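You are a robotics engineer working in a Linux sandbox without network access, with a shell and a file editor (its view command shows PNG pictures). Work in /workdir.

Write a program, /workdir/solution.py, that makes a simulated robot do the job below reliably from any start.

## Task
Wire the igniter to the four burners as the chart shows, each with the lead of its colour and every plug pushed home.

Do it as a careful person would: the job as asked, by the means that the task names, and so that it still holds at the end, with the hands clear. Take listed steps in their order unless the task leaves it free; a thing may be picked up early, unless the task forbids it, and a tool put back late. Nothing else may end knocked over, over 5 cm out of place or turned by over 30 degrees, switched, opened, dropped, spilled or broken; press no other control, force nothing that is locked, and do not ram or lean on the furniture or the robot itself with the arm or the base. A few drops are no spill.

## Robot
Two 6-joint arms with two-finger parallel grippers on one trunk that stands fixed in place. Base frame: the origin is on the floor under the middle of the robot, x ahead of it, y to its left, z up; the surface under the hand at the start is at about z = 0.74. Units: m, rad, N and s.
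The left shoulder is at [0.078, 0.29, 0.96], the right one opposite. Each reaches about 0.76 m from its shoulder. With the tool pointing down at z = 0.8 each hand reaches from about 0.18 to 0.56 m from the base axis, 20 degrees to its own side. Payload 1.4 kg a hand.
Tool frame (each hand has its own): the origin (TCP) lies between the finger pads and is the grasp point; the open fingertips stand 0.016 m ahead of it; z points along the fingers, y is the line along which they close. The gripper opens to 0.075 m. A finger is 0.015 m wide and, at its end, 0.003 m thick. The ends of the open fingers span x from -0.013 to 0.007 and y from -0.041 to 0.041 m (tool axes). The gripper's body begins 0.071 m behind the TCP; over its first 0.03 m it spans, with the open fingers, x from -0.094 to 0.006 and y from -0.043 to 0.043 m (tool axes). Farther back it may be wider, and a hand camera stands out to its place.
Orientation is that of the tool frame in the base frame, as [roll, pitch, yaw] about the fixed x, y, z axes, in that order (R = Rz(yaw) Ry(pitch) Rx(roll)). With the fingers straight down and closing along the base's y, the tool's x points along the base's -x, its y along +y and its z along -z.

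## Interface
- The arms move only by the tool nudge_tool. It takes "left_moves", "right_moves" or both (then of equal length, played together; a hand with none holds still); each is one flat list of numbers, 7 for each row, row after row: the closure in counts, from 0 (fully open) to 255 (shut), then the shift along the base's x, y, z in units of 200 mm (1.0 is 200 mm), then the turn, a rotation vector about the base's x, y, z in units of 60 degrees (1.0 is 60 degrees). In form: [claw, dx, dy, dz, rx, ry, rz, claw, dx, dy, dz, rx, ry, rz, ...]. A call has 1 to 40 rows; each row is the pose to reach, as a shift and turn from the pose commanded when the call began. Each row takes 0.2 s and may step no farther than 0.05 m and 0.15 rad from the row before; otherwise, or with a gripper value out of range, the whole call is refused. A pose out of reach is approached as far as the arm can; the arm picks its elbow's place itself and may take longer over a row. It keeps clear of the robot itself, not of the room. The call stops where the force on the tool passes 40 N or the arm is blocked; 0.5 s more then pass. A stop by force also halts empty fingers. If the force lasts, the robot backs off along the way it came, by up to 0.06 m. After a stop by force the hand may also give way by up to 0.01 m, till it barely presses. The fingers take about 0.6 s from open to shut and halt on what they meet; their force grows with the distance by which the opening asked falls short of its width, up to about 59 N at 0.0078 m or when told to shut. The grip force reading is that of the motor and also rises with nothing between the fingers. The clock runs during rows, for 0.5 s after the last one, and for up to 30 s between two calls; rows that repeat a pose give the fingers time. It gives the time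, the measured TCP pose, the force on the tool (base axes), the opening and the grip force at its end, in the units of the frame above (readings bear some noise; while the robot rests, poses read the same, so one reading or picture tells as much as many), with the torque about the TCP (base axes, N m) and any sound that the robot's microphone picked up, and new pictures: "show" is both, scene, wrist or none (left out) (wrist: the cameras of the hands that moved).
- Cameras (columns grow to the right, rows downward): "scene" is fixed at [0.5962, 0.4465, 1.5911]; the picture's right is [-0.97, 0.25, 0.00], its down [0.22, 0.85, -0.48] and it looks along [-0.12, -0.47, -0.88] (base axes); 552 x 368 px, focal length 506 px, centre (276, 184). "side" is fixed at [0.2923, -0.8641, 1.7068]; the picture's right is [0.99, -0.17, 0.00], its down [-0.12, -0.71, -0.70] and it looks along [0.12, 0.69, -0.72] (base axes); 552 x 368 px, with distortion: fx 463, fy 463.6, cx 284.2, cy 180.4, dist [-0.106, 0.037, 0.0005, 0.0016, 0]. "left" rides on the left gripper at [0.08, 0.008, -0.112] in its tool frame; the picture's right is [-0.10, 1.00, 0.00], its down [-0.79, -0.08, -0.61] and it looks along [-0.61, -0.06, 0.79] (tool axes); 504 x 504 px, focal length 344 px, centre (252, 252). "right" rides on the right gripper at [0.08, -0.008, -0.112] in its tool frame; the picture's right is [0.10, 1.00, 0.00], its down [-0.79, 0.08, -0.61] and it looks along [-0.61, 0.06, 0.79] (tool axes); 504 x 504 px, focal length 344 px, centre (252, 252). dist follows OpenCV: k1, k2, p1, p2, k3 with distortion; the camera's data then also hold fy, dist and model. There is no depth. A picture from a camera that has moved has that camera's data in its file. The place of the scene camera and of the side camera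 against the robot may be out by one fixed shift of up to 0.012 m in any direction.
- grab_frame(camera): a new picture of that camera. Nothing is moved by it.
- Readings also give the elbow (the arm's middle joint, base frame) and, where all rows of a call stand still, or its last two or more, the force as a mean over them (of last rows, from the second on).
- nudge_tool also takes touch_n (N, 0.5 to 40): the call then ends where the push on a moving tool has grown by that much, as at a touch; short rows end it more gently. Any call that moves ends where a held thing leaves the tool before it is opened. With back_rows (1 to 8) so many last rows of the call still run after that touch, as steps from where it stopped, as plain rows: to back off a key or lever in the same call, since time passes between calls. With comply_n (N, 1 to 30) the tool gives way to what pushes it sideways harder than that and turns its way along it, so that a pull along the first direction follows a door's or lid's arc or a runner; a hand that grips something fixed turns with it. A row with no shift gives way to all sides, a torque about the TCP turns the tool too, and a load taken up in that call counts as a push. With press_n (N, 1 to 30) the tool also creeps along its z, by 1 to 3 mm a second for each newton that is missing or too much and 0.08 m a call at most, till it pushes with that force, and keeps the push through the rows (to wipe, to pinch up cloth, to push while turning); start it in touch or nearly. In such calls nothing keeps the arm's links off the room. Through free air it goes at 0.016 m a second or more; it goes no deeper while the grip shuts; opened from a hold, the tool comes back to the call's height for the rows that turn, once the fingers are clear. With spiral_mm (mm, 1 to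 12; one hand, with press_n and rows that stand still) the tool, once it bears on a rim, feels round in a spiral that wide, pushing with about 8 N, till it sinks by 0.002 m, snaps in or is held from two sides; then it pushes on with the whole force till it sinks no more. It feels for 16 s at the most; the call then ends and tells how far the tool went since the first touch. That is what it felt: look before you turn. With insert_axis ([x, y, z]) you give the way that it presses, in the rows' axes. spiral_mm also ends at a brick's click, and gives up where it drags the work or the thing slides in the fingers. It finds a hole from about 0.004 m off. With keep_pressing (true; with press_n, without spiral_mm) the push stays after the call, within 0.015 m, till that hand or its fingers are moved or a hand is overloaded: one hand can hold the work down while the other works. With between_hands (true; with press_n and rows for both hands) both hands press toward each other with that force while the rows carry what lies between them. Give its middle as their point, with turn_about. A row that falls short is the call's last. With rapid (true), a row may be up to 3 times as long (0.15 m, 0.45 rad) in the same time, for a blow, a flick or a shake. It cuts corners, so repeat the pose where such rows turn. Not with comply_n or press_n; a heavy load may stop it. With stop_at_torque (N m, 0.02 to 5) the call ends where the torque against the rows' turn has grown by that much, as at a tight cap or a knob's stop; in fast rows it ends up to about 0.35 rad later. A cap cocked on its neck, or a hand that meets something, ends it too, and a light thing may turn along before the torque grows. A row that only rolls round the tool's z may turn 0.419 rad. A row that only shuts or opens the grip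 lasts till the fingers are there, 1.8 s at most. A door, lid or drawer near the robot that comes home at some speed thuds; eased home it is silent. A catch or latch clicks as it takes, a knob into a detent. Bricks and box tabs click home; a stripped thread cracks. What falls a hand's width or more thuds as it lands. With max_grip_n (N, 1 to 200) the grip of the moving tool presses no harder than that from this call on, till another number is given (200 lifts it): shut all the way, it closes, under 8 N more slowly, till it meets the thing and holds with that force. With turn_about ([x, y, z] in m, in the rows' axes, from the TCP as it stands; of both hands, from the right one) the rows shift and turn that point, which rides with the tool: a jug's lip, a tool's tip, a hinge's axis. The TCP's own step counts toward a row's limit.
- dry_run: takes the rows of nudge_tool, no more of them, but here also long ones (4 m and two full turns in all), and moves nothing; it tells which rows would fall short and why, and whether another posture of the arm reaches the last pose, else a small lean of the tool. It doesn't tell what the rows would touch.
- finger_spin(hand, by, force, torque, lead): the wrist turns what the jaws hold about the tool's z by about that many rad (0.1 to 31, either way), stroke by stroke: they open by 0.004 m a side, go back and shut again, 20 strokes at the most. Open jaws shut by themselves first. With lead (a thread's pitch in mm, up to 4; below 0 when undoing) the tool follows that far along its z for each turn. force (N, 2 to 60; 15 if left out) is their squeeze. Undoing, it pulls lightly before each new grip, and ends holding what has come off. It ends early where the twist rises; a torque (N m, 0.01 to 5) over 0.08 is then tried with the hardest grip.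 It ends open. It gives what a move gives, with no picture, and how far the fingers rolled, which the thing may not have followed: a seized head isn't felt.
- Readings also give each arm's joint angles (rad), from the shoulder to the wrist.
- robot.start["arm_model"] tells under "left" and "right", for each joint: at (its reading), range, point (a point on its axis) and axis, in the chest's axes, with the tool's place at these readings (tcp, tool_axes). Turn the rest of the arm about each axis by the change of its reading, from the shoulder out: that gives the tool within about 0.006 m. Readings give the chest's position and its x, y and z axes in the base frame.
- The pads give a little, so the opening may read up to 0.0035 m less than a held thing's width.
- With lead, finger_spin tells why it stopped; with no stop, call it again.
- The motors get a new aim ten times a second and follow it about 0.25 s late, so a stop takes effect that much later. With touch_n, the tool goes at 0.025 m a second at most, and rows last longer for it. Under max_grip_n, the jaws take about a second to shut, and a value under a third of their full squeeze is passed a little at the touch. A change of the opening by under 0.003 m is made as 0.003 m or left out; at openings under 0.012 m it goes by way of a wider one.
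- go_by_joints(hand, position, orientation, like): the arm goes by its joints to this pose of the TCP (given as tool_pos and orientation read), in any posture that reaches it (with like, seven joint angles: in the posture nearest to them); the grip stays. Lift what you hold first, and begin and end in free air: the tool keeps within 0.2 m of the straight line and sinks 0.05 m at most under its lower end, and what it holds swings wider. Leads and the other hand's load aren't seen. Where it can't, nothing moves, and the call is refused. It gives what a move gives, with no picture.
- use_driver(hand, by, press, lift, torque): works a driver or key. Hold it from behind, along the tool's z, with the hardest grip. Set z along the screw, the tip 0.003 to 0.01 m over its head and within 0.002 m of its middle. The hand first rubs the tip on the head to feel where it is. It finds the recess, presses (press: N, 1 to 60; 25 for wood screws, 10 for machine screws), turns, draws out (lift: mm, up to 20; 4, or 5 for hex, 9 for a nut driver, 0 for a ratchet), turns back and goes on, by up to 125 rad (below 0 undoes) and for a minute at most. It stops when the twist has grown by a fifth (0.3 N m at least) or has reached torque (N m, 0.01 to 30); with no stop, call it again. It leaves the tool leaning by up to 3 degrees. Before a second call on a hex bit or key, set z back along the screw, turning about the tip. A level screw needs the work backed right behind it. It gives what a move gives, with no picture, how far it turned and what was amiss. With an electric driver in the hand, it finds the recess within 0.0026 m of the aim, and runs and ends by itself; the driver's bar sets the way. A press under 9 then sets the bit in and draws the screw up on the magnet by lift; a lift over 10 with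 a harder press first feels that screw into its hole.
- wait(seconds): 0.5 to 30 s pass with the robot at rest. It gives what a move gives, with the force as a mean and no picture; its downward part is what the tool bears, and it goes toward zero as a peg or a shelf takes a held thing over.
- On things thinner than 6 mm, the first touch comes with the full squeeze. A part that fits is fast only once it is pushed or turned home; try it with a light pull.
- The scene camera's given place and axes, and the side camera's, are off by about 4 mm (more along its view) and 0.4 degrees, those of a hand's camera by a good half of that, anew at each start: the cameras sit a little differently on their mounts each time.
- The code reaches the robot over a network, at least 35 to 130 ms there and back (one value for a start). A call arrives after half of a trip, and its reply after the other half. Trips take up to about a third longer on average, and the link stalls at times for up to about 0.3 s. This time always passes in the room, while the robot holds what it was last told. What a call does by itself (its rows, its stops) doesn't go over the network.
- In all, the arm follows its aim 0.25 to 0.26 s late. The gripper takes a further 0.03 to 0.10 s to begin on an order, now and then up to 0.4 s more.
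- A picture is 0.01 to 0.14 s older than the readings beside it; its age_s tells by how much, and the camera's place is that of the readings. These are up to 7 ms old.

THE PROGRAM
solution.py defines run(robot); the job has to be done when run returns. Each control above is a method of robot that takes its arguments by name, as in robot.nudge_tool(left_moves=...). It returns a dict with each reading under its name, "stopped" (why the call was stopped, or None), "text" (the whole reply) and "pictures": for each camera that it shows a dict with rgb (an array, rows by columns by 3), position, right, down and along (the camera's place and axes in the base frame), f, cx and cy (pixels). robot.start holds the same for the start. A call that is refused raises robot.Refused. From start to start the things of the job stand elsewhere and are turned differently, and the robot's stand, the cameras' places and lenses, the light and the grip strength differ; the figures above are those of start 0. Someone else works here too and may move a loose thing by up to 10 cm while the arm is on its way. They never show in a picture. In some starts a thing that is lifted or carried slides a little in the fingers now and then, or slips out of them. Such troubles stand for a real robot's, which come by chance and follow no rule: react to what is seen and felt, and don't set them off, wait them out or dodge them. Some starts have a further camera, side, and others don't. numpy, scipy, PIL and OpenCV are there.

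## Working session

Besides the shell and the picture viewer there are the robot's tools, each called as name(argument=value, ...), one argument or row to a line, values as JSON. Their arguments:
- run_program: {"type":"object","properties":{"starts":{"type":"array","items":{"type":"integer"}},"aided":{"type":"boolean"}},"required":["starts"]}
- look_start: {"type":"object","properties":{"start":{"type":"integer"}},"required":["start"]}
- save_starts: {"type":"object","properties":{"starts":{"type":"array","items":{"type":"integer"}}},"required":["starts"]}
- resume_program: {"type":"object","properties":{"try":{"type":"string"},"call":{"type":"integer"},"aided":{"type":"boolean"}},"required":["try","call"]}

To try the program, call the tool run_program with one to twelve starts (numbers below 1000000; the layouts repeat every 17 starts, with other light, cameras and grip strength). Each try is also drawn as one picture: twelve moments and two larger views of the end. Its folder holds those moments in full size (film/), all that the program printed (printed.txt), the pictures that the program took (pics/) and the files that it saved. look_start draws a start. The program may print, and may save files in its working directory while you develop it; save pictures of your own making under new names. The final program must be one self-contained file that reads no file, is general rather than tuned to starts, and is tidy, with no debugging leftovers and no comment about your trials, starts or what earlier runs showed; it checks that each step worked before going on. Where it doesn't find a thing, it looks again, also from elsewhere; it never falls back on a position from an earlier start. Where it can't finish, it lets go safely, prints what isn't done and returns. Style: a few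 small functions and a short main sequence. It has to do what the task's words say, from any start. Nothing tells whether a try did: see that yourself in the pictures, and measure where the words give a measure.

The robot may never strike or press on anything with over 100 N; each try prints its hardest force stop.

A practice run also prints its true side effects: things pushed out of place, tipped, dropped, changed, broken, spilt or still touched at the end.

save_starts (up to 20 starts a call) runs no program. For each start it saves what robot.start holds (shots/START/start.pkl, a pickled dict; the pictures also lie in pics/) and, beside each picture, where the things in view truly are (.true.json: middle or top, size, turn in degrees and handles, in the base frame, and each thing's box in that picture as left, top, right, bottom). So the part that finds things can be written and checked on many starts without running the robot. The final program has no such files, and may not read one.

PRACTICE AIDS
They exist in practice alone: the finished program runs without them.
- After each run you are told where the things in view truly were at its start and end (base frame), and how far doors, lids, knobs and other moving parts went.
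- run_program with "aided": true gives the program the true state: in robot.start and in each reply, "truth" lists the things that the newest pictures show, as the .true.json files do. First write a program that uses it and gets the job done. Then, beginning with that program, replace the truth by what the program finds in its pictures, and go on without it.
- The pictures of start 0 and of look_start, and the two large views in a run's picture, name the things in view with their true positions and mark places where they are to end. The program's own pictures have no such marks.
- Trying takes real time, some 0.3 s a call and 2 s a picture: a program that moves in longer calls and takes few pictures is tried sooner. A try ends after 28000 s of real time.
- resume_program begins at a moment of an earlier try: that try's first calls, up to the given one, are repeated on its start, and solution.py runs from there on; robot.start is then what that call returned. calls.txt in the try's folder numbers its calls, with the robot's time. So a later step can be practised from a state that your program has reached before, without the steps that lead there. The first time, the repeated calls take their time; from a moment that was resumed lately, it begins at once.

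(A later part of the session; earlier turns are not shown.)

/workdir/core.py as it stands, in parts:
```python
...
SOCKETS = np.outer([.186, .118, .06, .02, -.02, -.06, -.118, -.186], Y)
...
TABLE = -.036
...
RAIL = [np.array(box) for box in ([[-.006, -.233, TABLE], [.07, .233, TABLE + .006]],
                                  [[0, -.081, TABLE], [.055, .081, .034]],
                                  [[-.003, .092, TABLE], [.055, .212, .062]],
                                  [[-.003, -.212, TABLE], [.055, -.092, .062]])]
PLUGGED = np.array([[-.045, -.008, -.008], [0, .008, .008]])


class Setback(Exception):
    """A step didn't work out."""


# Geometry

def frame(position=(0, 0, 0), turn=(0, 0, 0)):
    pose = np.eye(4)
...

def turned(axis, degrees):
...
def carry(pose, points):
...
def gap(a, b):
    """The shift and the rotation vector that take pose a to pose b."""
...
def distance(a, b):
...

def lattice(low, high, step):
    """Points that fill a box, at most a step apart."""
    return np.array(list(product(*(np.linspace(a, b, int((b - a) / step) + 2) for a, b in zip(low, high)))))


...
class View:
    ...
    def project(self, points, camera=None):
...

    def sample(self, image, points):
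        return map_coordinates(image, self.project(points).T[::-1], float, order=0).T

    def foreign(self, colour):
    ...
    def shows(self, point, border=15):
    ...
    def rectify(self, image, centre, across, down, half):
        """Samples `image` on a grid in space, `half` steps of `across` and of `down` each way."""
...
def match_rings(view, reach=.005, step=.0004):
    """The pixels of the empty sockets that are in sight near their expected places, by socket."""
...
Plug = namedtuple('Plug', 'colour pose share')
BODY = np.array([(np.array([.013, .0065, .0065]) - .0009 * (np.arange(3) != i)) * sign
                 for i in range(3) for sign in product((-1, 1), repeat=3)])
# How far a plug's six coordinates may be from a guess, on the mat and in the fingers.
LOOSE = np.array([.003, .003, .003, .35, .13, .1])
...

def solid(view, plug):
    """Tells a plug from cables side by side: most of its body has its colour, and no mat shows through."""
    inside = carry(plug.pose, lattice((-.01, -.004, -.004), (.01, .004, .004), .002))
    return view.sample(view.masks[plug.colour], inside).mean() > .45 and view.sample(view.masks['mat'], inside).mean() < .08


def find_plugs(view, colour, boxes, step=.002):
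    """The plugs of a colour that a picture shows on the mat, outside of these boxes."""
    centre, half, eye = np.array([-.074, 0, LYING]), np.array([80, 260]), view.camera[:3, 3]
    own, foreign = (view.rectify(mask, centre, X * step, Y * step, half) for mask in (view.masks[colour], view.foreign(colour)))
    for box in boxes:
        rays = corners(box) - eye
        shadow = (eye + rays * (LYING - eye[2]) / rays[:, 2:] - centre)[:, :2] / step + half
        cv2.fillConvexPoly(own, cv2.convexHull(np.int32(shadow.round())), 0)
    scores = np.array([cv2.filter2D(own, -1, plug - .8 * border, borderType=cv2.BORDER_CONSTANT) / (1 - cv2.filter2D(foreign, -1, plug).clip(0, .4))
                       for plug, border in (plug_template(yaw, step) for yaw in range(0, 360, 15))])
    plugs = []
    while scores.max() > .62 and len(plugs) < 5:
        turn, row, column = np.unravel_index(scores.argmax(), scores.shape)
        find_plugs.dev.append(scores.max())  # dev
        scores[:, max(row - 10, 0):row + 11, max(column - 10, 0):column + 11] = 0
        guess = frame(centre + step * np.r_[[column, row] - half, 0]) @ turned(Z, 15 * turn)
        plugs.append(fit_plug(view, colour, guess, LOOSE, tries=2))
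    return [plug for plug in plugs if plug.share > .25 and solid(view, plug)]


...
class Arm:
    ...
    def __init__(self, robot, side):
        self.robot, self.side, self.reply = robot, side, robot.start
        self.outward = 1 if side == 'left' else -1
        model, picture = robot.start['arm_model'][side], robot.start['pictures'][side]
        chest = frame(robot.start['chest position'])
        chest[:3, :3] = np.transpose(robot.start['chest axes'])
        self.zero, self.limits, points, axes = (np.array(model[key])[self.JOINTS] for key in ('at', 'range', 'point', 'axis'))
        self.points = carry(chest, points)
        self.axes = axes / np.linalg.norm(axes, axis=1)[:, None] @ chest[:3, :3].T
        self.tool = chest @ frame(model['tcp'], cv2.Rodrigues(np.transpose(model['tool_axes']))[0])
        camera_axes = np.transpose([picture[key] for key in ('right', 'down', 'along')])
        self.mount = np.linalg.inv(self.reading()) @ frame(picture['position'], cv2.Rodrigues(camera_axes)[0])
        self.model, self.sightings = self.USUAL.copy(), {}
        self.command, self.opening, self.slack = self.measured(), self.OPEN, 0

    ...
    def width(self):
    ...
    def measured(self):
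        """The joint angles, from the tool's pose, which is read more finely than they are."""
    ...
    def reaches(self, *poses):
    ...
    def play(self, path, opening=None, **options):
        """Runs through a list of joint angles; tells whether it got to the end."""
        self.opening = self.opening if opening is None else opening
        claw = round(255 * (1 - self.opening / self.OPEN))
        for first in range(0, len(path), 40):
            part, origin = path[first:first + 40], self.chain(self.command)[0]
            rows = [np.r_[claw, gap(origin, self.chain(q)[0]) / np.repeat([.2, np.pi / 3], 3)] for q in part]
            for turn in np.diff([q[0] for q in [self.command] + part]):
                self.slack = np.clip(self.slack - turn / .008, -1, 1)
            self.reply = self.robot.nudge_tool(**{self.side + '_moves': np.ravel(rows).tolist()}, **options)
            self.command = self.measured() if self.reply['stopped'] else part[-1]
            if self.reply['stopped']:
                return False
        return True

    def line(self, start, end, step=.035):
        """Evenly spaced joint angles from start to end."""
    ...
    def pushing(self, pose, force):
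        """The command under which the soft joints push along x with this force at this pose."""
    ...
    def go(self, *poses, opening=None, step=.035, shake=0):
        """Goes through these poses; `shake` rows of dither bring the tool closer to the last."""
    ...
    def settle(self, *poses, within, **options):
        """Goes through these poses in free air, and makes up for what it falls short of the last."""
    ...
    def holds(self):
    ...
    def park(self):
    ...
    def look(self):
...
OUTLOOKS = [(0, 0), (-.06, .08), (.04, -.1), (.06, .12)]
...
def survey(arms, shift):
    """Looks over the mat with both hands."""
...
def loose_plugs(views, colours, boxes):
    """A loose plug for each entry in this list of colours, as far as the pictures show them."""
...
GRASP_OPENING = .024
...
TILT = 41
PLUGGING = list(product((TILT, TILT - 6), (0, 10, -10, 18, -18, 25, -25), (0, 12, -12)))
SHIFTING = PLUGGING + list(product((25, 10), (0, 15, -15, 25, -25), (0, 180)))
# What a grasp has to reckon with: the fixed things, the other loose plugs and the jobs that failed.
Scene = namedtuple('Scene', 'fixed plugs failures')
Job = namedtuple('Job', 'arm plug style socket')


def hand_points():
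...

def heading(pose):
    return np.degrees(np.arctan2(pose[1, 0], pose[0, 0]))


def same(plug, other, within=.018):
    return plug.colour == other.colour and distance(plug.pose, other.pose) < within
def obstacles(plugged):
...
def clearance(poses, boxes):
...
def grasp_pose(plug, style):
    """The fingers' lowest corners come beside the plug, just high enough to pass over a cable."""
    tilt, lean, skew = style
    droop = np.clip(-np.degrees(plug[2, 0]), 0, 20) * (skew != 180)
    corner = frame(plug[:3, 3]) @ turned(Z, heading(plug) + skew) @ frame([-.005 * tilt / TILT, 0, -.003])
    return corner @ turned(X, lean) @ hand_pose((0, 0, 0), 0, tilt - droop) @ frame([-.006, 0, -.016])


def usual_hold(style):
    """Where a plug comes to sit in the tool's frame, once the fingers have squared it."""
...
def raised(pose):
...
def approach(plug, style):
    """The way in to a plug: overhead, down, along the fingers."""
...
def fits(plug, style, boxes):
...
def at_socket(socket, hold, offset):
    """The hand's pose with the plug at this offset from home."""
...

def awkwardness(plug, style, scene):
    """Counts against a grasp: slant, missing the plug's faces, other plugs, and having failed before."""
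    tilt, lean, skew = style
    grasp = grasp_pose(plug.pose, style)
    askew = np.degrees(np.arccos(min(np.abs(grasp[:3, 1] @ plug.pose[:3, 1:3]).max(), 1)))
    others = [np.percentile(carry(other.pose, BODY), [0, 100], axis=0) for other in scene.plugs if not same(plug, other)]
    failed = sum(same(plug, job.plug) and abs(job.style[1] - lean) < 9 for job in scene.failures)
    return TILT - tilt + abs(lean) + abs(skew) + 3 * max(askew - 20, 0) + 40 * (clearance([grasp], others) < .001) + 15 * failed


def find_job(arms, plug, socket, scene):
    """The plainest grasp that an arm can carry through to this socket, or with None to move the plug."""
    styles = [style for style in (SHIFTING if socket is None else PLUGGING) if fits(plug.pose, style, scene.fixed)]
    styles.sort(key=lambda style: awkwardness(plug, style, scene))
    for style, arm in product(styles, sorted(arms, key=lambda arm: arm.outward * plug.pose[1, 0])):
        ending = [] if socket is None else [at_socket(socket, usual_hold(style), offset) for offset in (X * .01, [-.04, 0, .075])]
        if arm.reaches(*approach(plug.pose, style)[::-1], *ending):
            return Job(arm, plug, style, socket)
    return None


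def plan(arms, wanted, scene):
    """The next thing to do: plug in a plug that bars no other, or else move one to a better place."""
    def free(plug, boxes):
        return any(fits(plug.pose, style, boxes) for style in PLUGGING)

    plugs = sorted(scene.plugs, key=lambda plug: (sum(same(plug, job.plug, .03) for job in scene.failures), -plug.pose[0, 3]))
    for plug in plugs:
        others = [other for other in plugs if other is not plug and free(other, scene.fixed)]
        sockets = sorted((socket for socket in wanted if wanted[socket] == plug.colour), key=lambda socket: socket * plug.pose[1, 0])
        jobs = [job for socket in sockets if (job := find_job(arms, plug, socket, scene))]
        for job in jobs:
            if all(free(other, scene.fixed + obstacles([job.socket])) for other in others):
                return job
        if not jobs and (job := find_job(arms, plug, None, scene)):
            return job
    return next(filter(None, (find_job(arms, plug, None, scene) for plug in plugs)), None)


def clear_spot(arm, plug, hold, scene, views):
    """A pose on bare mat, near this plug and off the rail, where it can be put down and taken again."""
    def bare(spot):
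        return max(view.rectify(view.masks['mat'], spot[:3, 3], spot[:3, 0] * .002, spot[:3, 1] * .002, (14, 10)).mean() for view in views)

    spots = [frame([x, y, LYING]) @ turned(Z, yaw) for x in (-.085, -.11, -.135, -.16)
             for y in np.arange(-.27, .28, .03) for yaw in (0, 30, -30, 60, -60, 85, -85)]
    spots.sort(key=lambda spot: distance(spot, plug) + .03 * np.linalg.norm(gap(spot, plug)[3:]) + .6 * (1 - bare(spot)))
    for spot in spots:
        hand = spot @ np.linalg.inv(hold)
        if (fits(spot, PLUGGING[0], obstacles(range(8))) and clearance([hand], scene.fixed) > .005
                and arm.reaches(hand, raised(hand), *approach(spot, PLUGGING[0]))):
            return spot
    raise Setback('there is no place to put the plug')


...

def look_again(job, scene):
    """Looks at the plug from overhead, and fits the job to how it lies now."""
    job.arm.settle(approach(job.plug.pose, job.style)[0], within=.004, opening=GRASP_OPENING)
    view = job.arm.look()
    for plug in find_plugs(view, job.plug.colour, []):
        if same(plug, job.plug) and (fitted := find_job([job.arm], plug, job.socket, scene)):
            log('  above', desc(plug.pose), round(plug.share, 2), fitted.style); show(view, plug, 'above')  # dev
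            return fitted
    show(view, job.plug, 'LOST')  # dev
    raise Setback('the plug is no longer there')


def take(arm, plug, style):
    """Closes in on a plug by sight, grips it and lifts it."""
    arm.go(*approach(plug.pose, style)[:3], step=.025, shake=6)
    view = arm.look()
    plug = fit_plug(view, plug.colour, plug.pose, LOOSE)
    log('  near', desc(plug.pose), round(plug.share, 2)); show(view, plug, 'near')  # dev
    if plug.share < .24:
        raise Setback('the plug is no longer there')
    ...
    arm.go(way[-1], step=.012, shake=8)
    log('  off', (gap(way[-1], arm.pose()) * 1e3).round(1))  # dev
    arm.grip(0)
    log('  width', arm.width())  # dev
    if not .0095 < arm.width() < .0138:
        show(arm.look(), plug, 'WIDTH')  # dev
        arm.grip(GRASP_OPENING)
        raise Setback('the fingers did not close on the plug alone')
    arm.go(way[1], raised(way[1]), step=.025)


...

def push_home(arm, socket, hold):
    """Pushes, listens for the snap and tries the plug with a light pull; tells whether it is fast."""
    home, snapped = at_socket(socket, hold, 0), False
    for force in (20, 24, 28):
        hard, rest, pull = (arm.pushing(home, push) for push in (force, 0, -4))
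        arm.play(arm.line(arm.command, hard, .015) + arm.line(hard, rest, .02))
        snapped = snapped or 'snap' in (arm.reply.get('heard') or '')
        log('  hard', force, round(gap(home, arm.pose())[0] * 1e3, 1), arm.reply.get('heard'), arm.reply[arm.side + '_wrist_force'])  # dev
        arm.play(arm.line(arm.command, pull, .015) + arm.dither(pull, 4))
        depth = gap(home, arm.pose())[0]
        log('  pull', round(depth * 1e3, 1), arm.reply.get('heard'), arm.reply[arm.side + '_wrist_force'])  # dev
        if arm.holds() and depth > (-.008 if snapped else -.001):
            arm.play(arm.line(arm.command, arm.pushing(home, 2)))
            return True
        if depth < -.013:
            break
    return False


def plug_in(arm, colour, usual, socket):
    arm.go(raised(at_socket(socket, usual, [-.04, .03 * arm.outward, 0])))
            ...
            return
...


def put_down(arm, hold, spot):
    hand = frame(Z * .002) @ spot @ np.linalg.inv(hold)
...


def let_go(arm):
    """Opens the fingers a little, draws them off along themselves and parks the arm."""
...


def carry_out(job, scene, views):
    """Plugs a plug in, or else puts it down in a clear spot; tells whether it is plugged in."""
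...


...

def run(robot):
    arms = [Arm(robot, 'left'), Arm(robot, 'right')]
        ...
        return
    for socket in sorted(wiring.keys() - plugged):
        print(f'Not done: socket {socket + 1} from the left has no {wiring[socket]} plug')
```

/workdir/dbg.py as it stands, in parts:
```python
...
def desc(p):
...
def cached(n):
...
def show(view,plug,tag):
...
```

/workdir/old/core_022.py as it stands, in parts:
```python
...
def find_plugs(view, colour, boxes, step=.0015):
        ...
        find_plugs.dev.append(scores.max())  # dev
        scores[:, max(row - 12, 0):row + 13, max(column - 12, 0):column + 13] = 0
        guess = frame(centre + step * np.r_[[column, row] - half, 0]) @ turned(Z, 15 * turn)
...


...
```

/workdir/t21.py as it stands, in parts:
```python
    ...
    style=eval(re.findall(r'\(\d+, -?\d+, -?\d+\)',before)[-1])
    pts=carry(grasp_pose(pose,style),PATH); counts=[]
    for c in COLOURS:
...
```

View /workdir/v/a.png

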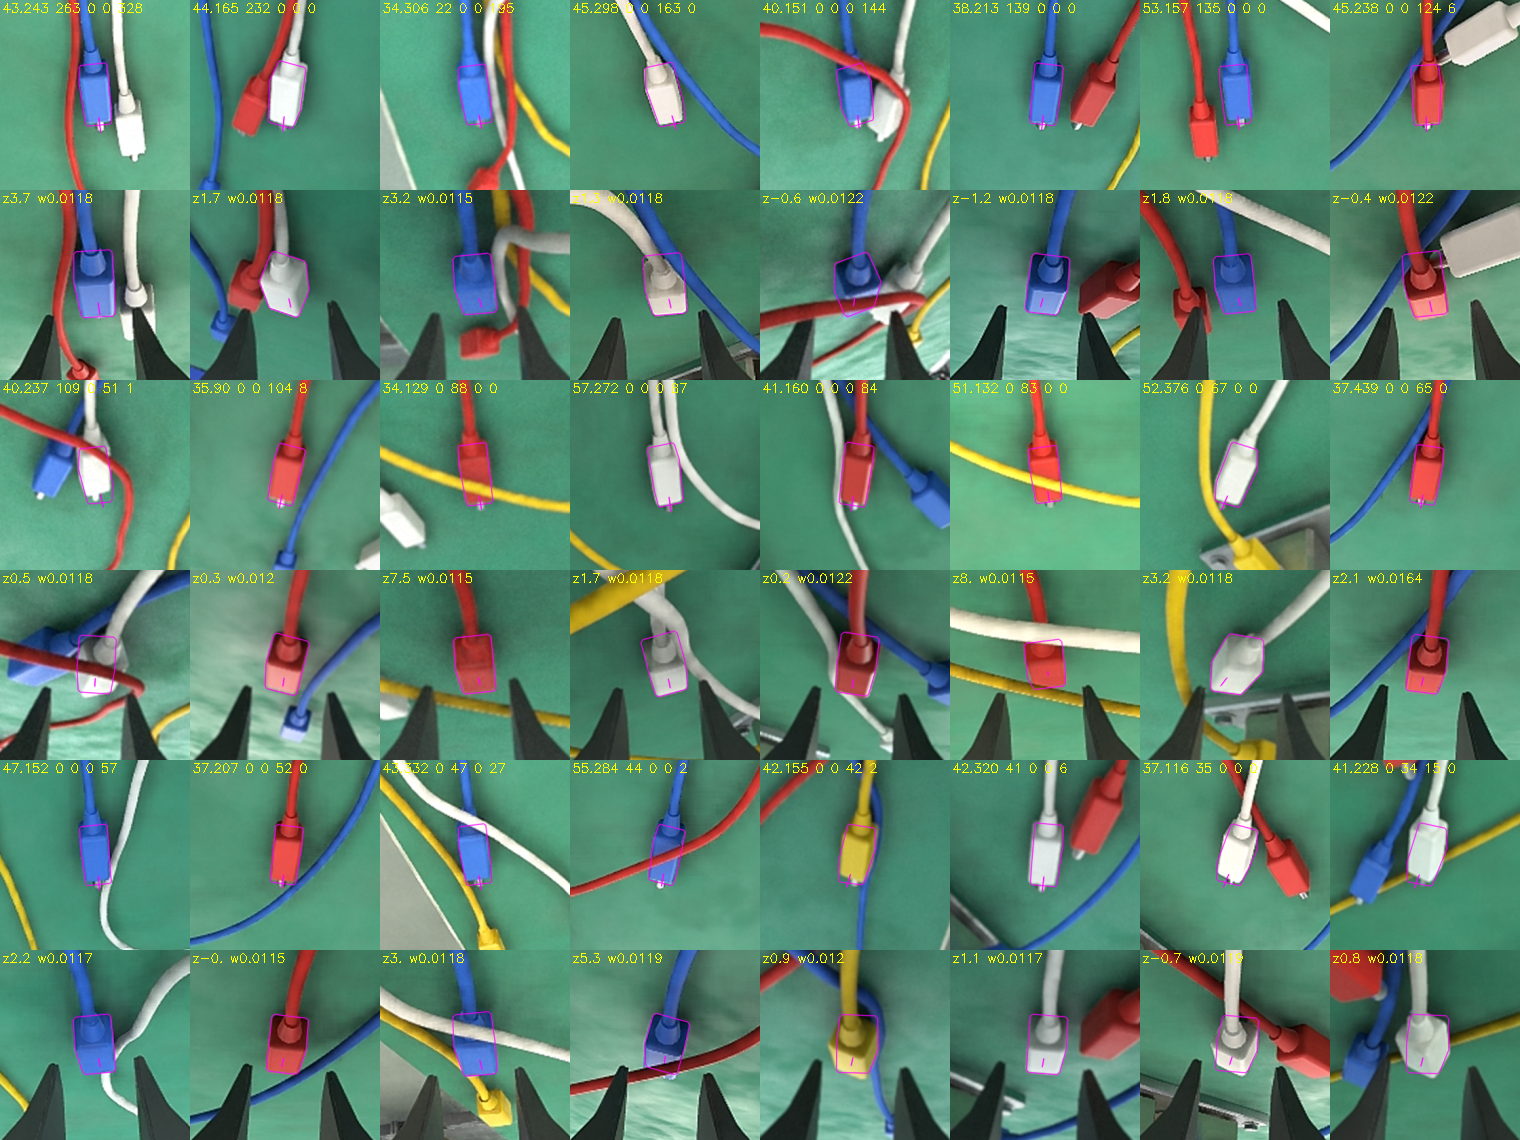

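```bash
cd /workdir && export OMP_NUM_THREADS=1 && sed -i 's/^PATH=.*/PATH=lattice((-.008,-.011,-.025),(.009,.011,.017),.002)/; s/pts=carry(grasp_pose(pose,style),PATH);/pts=carry(grasp_pose(pose,style),PATH); pts=pts[pts[:,2]>pose[2,3]+.007];/' t21.py && python t21.py 020 022
```

```text
221 2990 [168, 150, 128, 121, 114, 79, 60, 59, 57, 39, 32, 28, 28, 25, 23, 20, 20, 13, 13, 12, 12, 11, 11, 10, 9, 8, 7, 6, 6, 6, 6, 5, 5, 5, 4, 3, 3, 2, 2, 2, 1, 1, 1, 1, 1, 1, 1, 1, 1]
```

View /workdir/v/a.png

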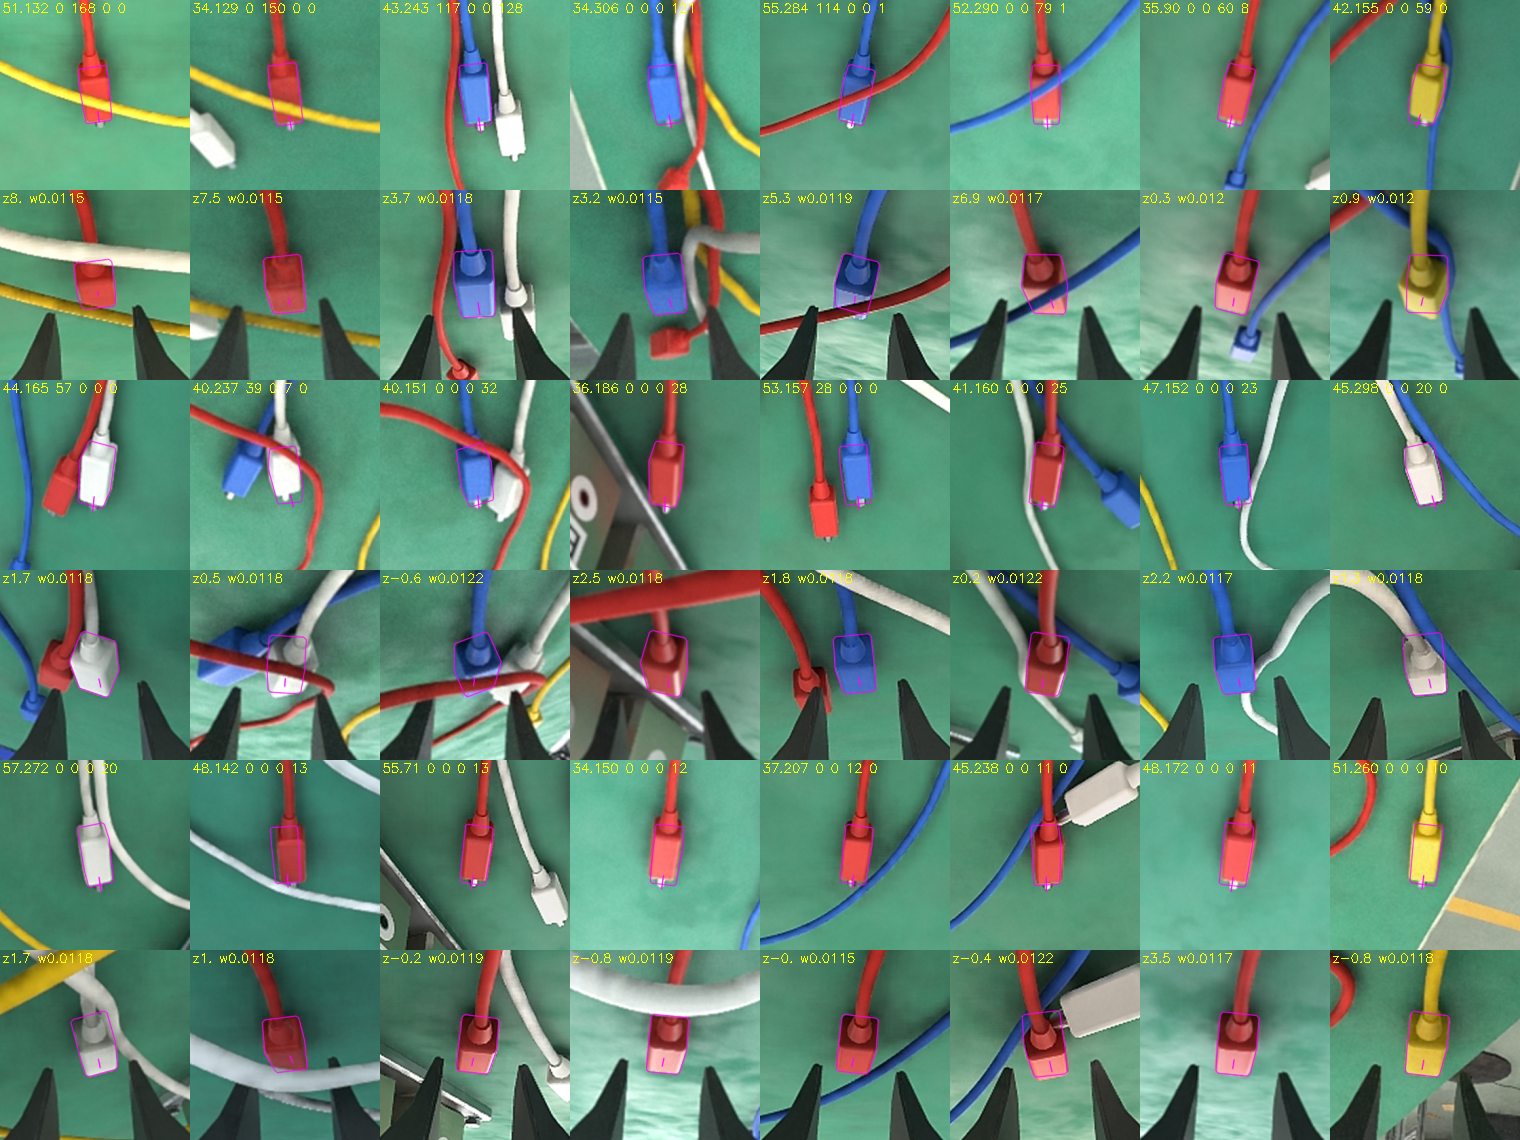

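```bash
cd /workdir && export OMP_NUM_THREADS=1 && cat > /tmp/p.py <<'E'
def rep(s,a,b):
    assert s.count(a)==1,(s.count(a),a); return s.replace(a,b)
s=open('part1.py').read()
s=rep(s,'''PLUGGED = np.array([[-.045, -.008, -.008], [0, .008, .008]])
''','''# A plug in a socket and the stiff arch of its cable, from that socket.
PLUGGED = np.array([[-.045, -.008, -.008], [0, .008, .008]])
ARCH = np.array([[-.11, -.015, TABLE], [0, .015, -.004]])
''')
s=rep(s,'''    """A step didn't work out."""
''','''    """A step didn't work out."""


class Covered(Setback):
    """Another cable lies over the plug."""
''')
a=s.index('def solid('); b=s.index('def find_plugs')
s=s[:a]+'''def solid(view, plug):
    """Tells a plug from cables side by side: much of its body has its colour, and no mat shows through."""
    return view.part(view.masks[plug.colour], plug.pose, INSIDE) > .45 and view.part(view.masks['mat'], plug.pose, INSIDE) < .08


'''+s[b:]
s=rep(s,'''    def sample(self, image, points):
        return map_coordinates(image, self.project(points).T[::-1], float, order=0).T
''','''    def part(self, mask, pose, points):
        """The share of these points of a pose that falls on a mask."""
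        return map_coordinates(mask, self.project(carry(pose, points)).T[::-1], float, order=0).mean()
''')
s=rep(s,'''# How far a plug's six''','''INSIDE = lattice((-.01, -.004, -.004), (.01, .004, .004), .002)
TOP = lattice((-.009, -.003, .0065), (.013, .003, .0065), .001)
# How far a plug's six''')
s=rep(s,"scores[:, max(row - 10, 0):row + 11, max(column - 10, 0):column + 11] = 0","scores[:, max(row - 12, 0):row + 13, max(column - 12, 0):column + 13] = 0")
s=rep(s,'''    return [plug for plug in plugs if plug.share > .25 and solid(view, plug)]
''','''    return sorted((plug for plug in plugs if plug.share > .25 and solid(view, plug)), key=lambda plug: -plug.share)


def free_cable(view, plug):
    """Follows a plug's cable, also under others, and gives poses on it that have bare mat on both sides."""
    own, foreign = view.masks[plug.colour], view.foreign(plug.colour)
    core = lattice((-.012, -.001, 0), (.012, .001, 0), .002)
    pose = frame([*plug.pose[:2, 3], TABLE + .003]) @ turned(Z, heading(plug.pose)) @ frame(-X * .02)
    for _ in range(22):
        turns = (pose @ turned(Z, turn) for turn in sorted(range(-30, 31, 3), key=abs))
        pose = max(turns, key=lambda pose: view.part(own + .6 * foreign, pose, core * [1.3, 3, 0] - X * .016)) @ frame(-X * .01)
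        beside = min(view.part(view.masks['mat'], pose, core * [1.2, 5, 0] + Y * side) for side in (-.013, .013))
        if view.part(own, pose, core) > .7 and beside > .95:
            yield pose
''')
s=rep(s,'''def lattice(''','''def heading(pose):
    return np.degrees(np.arctan2(pose[1, 0], pose[0, 0]))


def lattice(''')
open('part1.py','w').write(s)

s=open('part2.py').read()
s=rep(s,"self.command, self.opening, self.slack = self.measured(), self.OPEN, 0","self.command, self.opening, self.slack, self.heard = self.measured(), self.OPEN, 0, ''")
s=rep(s,'''            self.command = self.measured() if self.reply['stopped']''','''            self.heard += self.reply.get('heard') or ''
            self.command = self.measured() if self.reply['stopped']''')
open('part2.py','w').write(s)

s=open('part3.py').read()
s=rep(s,'''def heading(pose):
    return np.degrees(np.arctan2(pose[1, 0], pose[0, 0]))


''','')
s=rep(s,'''SHIFTING = PLUGGING + list(product((25, 10), (0, 15, -15, 25, -25), (0, 180)))
# What a grasp has to reckon with: the fixed things, the other loose plugs and the jobs that failed.
Scene = namedtuple('Scene', 'fixed plugs failures')
''','''SHIFTING = PLUGGING + list(product((25, 10), (0, 15, -15, 25, -25), (0, 180)))
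PULLING = list(product((10, 25, TILT), (0,), (0, 180)))
LEAD = .39
# What a job has to reckon with: the colour in each filled socket, the loose plugs and the jobs that failed.
Scene = namedtuple('Scene', 'plugged plugs failures views')
''')
s=rep(s,"frame([-.005 * tilt / TILT, 0, -.003])","frame([-.0075 * tilt / TILT, 0, abs(lean) * 1.3e-4 - .003])")
s=rep(s,'''    tilt, lean, skew = style
    return np.linalg.inv(frame(Z * abs(lean) * 1e-4) @ grasp_pose(np.eye(4), (tilt, 0, 180 * (skew == 180))))''','''    tilt, lean, skew = style
    return np.linalg.inv(frame(Z * abs(lean) * 1.6e-4) @ grasp_pose(np.eye(4), (tilt, 0, 180 * (skew == 180))))''')
a=s.index('def awkwardness'); b=s.index('def clear_spot')
s=s[:a]+'''def awkwardness(plug, style, scene):
    """Counts against a grasp: slant, missing the plug's faces, other plugs, arches, and having failed before."""
    tilt, lean, skew = style
    grasp = grasp_pose(plug.pose, style)
    askew = np.degrees(np.arccos(min(np.abs(grasp[:3, 1] @ plug.pose[:3, 1:3]).max(), 1)))
    others = [np.percentile(carry(other.pose, BODY), [0, 100], axis=0) for other in scene.plugs if not same(plug, other)]
    touches = [clearance([grasp], boxes) < .001 for boxes in (others, [ARCH + SOCKETS[socket] for socket in scene.plugged])]
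    failed = sum(same(plug, job.plug) and abs(job.style[1] - lean) < 9 for job in scene.failures)
    return TILT - tilt + abs(lean) + abs(skew) + 3 * max(askew - 20, 0) + np.dot(touches, [40, 8]) + 15 * failed


def find_job(arms, plug, socket, scene):
    """The plainest grasp that an arm can carry through to this socket, or with None to move the plug."""
    styles = [style for style in (SHIFTING if socket is None else PLUGGING) if fits(plug.pose, style, obstacles(scene.plugged))]
    styles.sort(key=lambda style: awkwardness(plug, style, scene))
    for style, arm in product(styles, sorted(arms, key=lambda arm: arm.outward * plug.pose[1, 0])):
        ending = [] if socket is None else [at_socket(socket, usual_hold(style), offset) for offset in (X * .01, [-.04, 0, .075])]
        if arm.reaches(*approach(plug.pose, style)[::-1], *ending):
            return Job(arm, plug, style, socket)
    return None


def tangle(plug, socket, scene):
    """Counts against a socket for a plug: other plugs that its cable would cover, and dragging its far end."""
    others = [other for other in scene.plugs if other is not plug]
    ends = [(SOCKETS[index] - X * .013, X) for index, colour in scene.plugged.items() if colour == plug.colour]
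    ends += [(other.pose[:3, 3], .4 * other.pose[:3, 0]) for other in others if other.colour == plug.colour]
    start, (end, way) = SOCKETS[socket] - X * .013, (ends + [(plug.pose[:3, 3], 0)])[0]
    bow, t = max(.24 - .3 * abs(end - start)[1], .17), np.linspace(0, 1, 30)[:, None]
    cable = ((1 - t) ** 2 * ((1 + 2 * t) * start - 3 * t * bow * X) + t ** 2 * ((3 - 2 * t) * end - 3 * (1 - t) * bow * way))[:, :2]
    misses = [np.linalg.norm(cable - other.pose[:2, 3], axis=1).min() for other in others if other.colour != plug.colour]
    drag = max(np.linalg.norm(np.diff(cable, axis=0), axis=1).sum() - LEAD, 0)
    return np.clip(1.5 - np.array(misses) / .03, 0, 1).sum() + min(drag / .15, .5)


def plan(arms, wanted, scene):
    """The next job: the one that leaves the other plugs best to get at, and near the rail first."""
    def free(plug, sockets):
        return any(fits(plug.pose, style, obstacles(sockets)) for style in PLUGGING)

    options, handy = [], [plug for plug in scene.plugs if free(plug, scene.plugged)]
    for plug in scene.plugs:
        cost = sum(same(plug, job.plug, .03) for job in scene.failures) * .7 - 2 * plug.pose[0, 3]
        sockets = sorted((socket for socket in wanted if wanted[socket] == plug.colour), key=lambda socket: socket * plug.pose[1, 0])
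        options += [(cost + tangle(plug, socket, scene) + .8 * crossed, plug, socket) for crossed, socket in enumerate(sockets)]
        options += [(cost + 3 * any(plug is other for other in handy), plug, None)]
    log('  options', ' '.join(f'{p.colour[0]}{"+-"[int(p.pose[1, 0] < 0)]}{s}:{c:.2f}' for c, p, s in sorted(options, key=lambda option: option[0])[:7]))  # dev
    for _, plug, socket in sorted(options, key=lambda option: option[0]):
        job = find_job(arms, plug, socket, scene)
        if job and (socket is None or all(free(other, [*scene.plugged, socket]) for other in handy if other is not plug)):
            return job
    return None


'''+s[b:]
s=rep(s,"def clear_spot(arm, plug, hold, scene, views):","def clear_spot(arm, plug, hold, scene):")
s=rep(s,"        return max(view.rectify(view.masks['mat'], spot[:3, 3], spot[:3, 0] * .002, spot[:3, 1] * .002, (14, 10)).mean() for view in views)\n\n    spots",
"        return max(view.part(view.masks['mat'], spot, room) for view in scene.views)\n\n    room = lattice((-.028, -.02, 0), (.028, .02, 0), .002)\n    spots")
s=rep(s,"clearance([hand], scene.fixed) > .005","clearance([hand], obstacles(scene.plugged)) > .005")
a=s.index('def look_again'); b=s.index('def take(')
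s=s[:a]+'''def look_again(job, scene):
    """Looks at the plug from overhead, and fits the job to how it lies now."""
    job.arm.settle(approach(job.plug.pose, job.style)[0], within=.004, opening=GRASP_OPENING)
    view = job.arm.look()
    plug = next((plug for plug in find_plugs(view, job.plug.colour, []) if same(plug, job.plug)), None)
    log('  above', desc((plug or job.plug).pose), plug and round(plug.share, 2), round(view.part(view.foreign(job.plug.colour), (plug or job.plug).pose, TOP), 2)); show(view, plug or job.plug, 'above' if plug else 'LOST')  # dev
    if plug is None and view.part(view.masks['mat'], job.plug.pose, INSIDE) > .4:
        raise Setback('the plug is no longer there')
    if plug is None or view.part(view.foreign(plug.colour), plug.pose, TOP) > .1:
        raise Covered('a cable lies over the plug')
    job = find_job([job.arm], plug, job.socket, scene)
    if job is None:
        raise Setback('the hand cannot get at the plug')
    log('  style', job.style)  # dev
    return job


'''+s[b:]
s=rep(s,'''    log('  off', (gap(way[-1], arm.pose()) * 1e3).round(1))  # dev
''','''    log('  off', (gap(way[-1], arm.pose()) * 1e3).round(1))  # dev
    short = gap(arm.pose(), way[-1])
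    if short[2] < -.004:
        arm.go(frame(short[:3].clip(-.012, .012)) @ way[-1], step=.004, shake=8)
        log('  off2', (gap(way[-1], arm.pose()) * 1e3).round(1))  # dev
''')
s=rep(s,"    arm.go(way[1], raised(way[1]), step=.025)\n","    arm.go(way[1], way[0], step=.025)\n")
a=s.index('def push_home'); b=s.index('def plug_in')
s=s[:a]+'''def push_home(arm, socket, hold):
    """Pushes till the plug snaps in, and tries it with a light pull; tells whether it is fast."""
    def push(force):
        peak = arm.pushing(home, force)
        arm.play(arm.line(arm.command, peak, .015) + [peak] + arm.line(peak, arm.pushing(home, 0), .02))
        log('  push', force, round(gap(home, arm.pose())[0] * 1e3, 1), arm.heard)  # dev
        return gap(home, arm.pose())[0]

    home, arm.heard = at_socket(socket, hold, 0), ''
    for force in (20, 24, 28):
        if push(force) < -.007 or 'snap' in arm.heard:
            break
    if 'snap' not in arm.heard or push(-6) < -.008 or not arm.holds():
        return False
    push(12)
    return 'pop' not in arm.heard


'''+s[b:]
s=rep(s,'''def let_go(arm):''','''def pull_cable(arm, grip, end, style):
    """Pinches a cable on the mat, draws it to another place and lays it down."""
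    way, there = approach(grip, style), grasp_pose(end, style)
    arm.settle(*way[:2], frame(Z * .015) @ way[-1], within=.003, opening=GRASP_OPENING, step=.025)
    arm.go(frame(Z * -.007) @ way[-1], step=.004)
    log('  down', (gap(way[-1], arm.pose()) * 1e3).round(1))  # dev
    arm.grip(.001)
    log('  width', arm.width()); show(arm.look(), Plug('', grip, 0), 'cable')  # dev
    if not .002 < arm.width() < .007:
        raise Setback('the fingers did not close on the cable alone')
    arm.go(frame(Z * .03) @ way[-1], frame(Z * .03) @ there, frame(Z * .015) @ there, step=.015)
    log('  pulled', arm.width()); show(arm.look(), Plug('', end, 0), 'pulled')  # dev


def uncover(arms, plug, scene):
    """Draws a plug out from under other cables, by the nearest free stretch of its own."""
    grips = [grip for view in scene.views if view.shows(plug.pose[:3, 3]) for grip in free_cable(view, plug)]
    for grip, style, arm in product(sorted(grips, key=lambda grip: distance(grip, plug.pose)), PULLING, arms):
        end = grip @ frame(-X * np.clip(distance(grip, plug.pose) + .01, .055, .11))
        end[0, 3] = np.clip(end[0, 3], -.19, -.07)
        if all(fits(pose, style, obstacles(scene.plugged)) and arm.reaches(*approach(pose, style)) for pose in (grip, end)):
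            log('  PULL', arm.side, desc(grip), desc(end), style)  # dev
            try:
                return pull_cable(arm, grip, end, style)
            finally:
                let_go(arm)
    raise Setback('no part of its cable is free')


def let_go(arm):''')
a=s.index('def carry_out'); b=s.index('def run(')
s=s[:a]+'''def carry_out(arms, job, scene):
    """Plugs a plug in, or else brings it to a better place; tells whether it is plugged in."""
    log('JOB', job.arm.side, job.plug.colour, desc(job.plug.pose), job.style, job.socket)  # dev
    try:
        job = look_again(job, scene)
        take(job.arm, job.plug, job.style)
        if job.socket is not None:
            plug_in(job.arm, job.plug.colour, usual_hold(job.style), job.socket)
            return True
    except Covered:
        log('COVERED')  # dev
        job.arm.park()
        uncover(arms, job.plug, scene)
    except Setback:
        if job.arm.holds():
            put_down(job, scene)
        raise
    else:
        put_down(job, scene)
    return False


def wire_up(arms, wiring):
    """Plugs in one plug after another, each after a fresh look. Gives the sockets that are done."""
    plugged, failures, stalled = {}, [], 0
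    while stalled < 8 and len(failures) < 8:
        views = survey(arms, OUTLOOKS[max(stalled - 1, 0) % len(OUTLOOKS)])
        empty = {socket for view in views for socket in match_rings(view)}
        if empty & plugged.keys(): log('REVOKED', plugged, empty)  # dev
        plugged = {socket: colour for socket, colour in plugged.items() if socket not in empty}
        wanted = {socket: colour for socket, colour in wiring.items() if socket not in plugged}
        if not wanted:
            break
        scene = Scene(plugged, loose_plugs(views, list(wanted.values()), obstacles(plugged)), failures, views)
        job, stalled = plan(arms, wanted, scene), stalled + 1
        if job is None:
            continue
        try:
            if carry_out(arms, job, scene):
                plugged[job.socket], stalled = job.plug.colour, 0
        except Setback as setback:
            print(f'{job.plug.colour} plug: {setback}')
            log('SETBACK', setback)  # dev
            failures.append(job)
        let_go(job.arm)
    return plugged


'''+s[b:]
a=s.index('def put_down'); b=s.index('def pull_cable')
s=s[:a]+'''def put_down(job, scene):
    arm, hold = job.arm, usual_hold(job.style)
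    hand = frame(Z * .002) @ clear_spot(arm, job.plug.pose, hold, scene) @ np.linalg.inv(hold)
    arm.go(raised(arm.pose(arm.command)), raised(hand))
    arm.go(hand, step=.02, shake=4)


'''+s[b:]
s=rep(s,"wiring.keys() - plugged)","wiring.keys() - plugged.keys())")
open('part3.py','w').write(s)
E
python /tmp/p.py; cat part1.py part2.py part3.py > core.py; cat > t3.py <<'E'
from dbg import *
from core import *
import time,sys
class REC: n=0
builtins.REC=REC
W={0:'blue',1:'red',2:'red',3:'yellow',4:'blue',5:'white',6:'white',7:'yellow'}
for n in map(int,sys.argv[1:]):
    arms=cached(n); t=time.time(); views=[a.all[-1] for a in arms]
    plugs=loose_plugs(views,list(W.values()),RAIL)
    plugged={}; s=''
    while plugs:
        sc=Scene(plugged,plugs,[],views); j=plan(arms,{k:c for k,c in W.items() if k not in plugged},sc)
        if not j: s+=' STUCK '+str([desc(p.pose) for p in plugs]); break
        s+=f' {j.arm.side[0].upper()}{j.plug.colour[0]}({j.plug.pose[0,3]*100:.0f},{j.plug.pose[1,3]*100:.0f}){j.socket}'+('' if j.socket is None or tangle(j.plug,j.socket,sc)<.1 else f'[{tangle(j.plug,j.socket,sc):.1f}]')
        plugs=[p for p in plugs if p is not j.plug]
        if j.socket is None:
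            sp=clear_spot(j.arm,j.plug.pose,usual_hold(j.style),sc); plugs.append(j.plug._replace(pose=sp)); s+='>'+desc(sp)
        else: plugged[j.socket]=j.plug.colour
    print(n,round(time.time()-t),s,flush=True)
E
(python t3.py 0 1 2 3 4 5 6 7 > d1.txt 2>&1 &); python t3.py 8 9 10 11 12 13 14 15 16; cat d1.txt
```

```text
8 8  Rw(-4,22)5 Rr(-8,-26)2 Lw(-4,-17)6[0.4] Ry(-16,11)3[0.6] Rr(-10,13)1 Lb(-15,-14)4 Rb(-19,25)0 Ry(-20,-28)7
9 19  Rw(-5,-30)6 Rw(-7,10)5 Rr(-9,20)1 Ry(-20,20)3 Lb(-20,-25)4 Lb(-13,13)0 Lr(-9,-20)2 Ly(-21,-19)None>(-160.0,-180.0,-29.5|y-85 p0 r0) Ry(-16,-18)7
Still running in the background as job /tmp/bash_jobs.1000/bd0c7c862984 (pid 6132).
```

```bash
cd /workdir; pkill -f t3.py; sleep 1; ps aux | grep python | head; cat d1.txt | tail -60; cat t3.py; wc -l part*.py
```

```text
agent     6272  0.0  0.0   4320  2640 ?        S    15:59   0:00 grep python
0 9  Rw(-3,24)5 Lr(-10,-19)2 Lb(-15,29)0 Ry(-19,12)3 Rr(-10,21)1 Lb(-19,-10)4 Lw(-6,-16)6 Ry(-9,-26)7
1 17  Lw(-4,24)5 Lr(-9,-20)2 Rr(-8,19)1 Lb(-8,27)0 Lb(-14,-11)4 Lw(-5,-15)6 Ry(-20,22)3 Ly(-20,-17)None>(-160.0,-180.0,-29.5|y-85 p0 r0) Ry(-16,-18)7
2 8  Lr(-0,-28)2 Lr(-4,11)1 Lw(-7,26)5 Lb(-11,-17)4 Lb(-12,22)0 Ly(-17,28)3 Ly(-17,-11)7 Lw(-5,-13)6
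3 11  Rr(-12,-26)2 Ry(-21,14)3 Ry(-21,-25)7 Lb(-4,-9)4[0.7] Rw(-3,12)5 Rw(-6,-27)6 Rr(-11,13)1 Rb(-3,30)0
4 19  Rw(-8,21)5 Rr(-8,-26)2 Ry(-12,26)3 Rb(-15,-27)4 Rb(-10,11)0 Rr(-3,13)1 Rw(-4,-17)6[0.6] Ly(-18,-12)None>(-135.0,-120.0,-29.5|y-85 p0 r0) Ry(-14,-12)7
5 8  Rw(-3,14)5 Lb(-6,29)0 Rr(-15,26)1 Lr(-2,-11)2 Lb(-15,-8)4 Rw(-7,-26)6 Ry(-17,21)3 Ry(-17,-18)7
6 13  Lr(-5,31)1 Rb(-16,-26)4 Rb(-13,13)0 Lr(-3,-7)2 Lw(-2,24)5 Rw(-8,-14)6 Ry(-17,26)3 Ly(-22,-13)None>(-135.0,-120.0,-29.5|y-85 p0 r0) Ry(-14,-12)7
7 7  Rb(-8,-26)4 Rw(-8,20)5 Rw(-13,-18)6 Ry(-4,8)3 Rr(-3,-23)2[0.2] Ry(-14,-29)7 Rb(-15,11)0[0.8] Rr(-10,14)1
from dbg import *
from core import *
import time,sys
class REC: n=0
builtins.REC=REC
W={0:'blue',1:'red',2:'red',3:'yellow',4:'blue',5:'white',6:'white',7:'yellow'}
for n in map(int,sys.argv[1:]):
    arms=cached(n); t=time.time(); views=[a.all[-1] for a in arms]
    plugs=loose_plugs(views,list(W.values()),RAIL)
    plugged={}; s=''
    while plugs:
        sc=Scene(plugged,plugs,[],views); j=plan(arms,{k:c for k,c in W.items() if k not in plugged},sc)
        if not j: s+=' STUCK '+str([desc(p.pose) for p in plugs]); break
        s+=f' {j.arm.side[0].upper()}{j.plug.colour[0]}({j.plug.pose[0,3]*100:.0f},{j.plug.pose[1,3]*100:.0f}){j.socket}'+('' if j.socket is None or tangle(j.plug,j.socket,sc)<.1 else f'[{tangle(j.plug,j.socket,sc):.1f}]')
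        plugs=[p for p in plugs if p is not j.plug]
        if j.socket is None:
            sp=clear_spot(j.arm,j.plug.pose,usual_hold(j.style),sc); plugs.append(j.plug._replace(pose=sp)); s+='>'+desc(sp)
        else: plugged[j.socket]=j.plug.colour
    print(n,round(time.time()-t),s,flush=True)
  355 part1.py
  195 part2.py
  443 part3.py
  993 total
```

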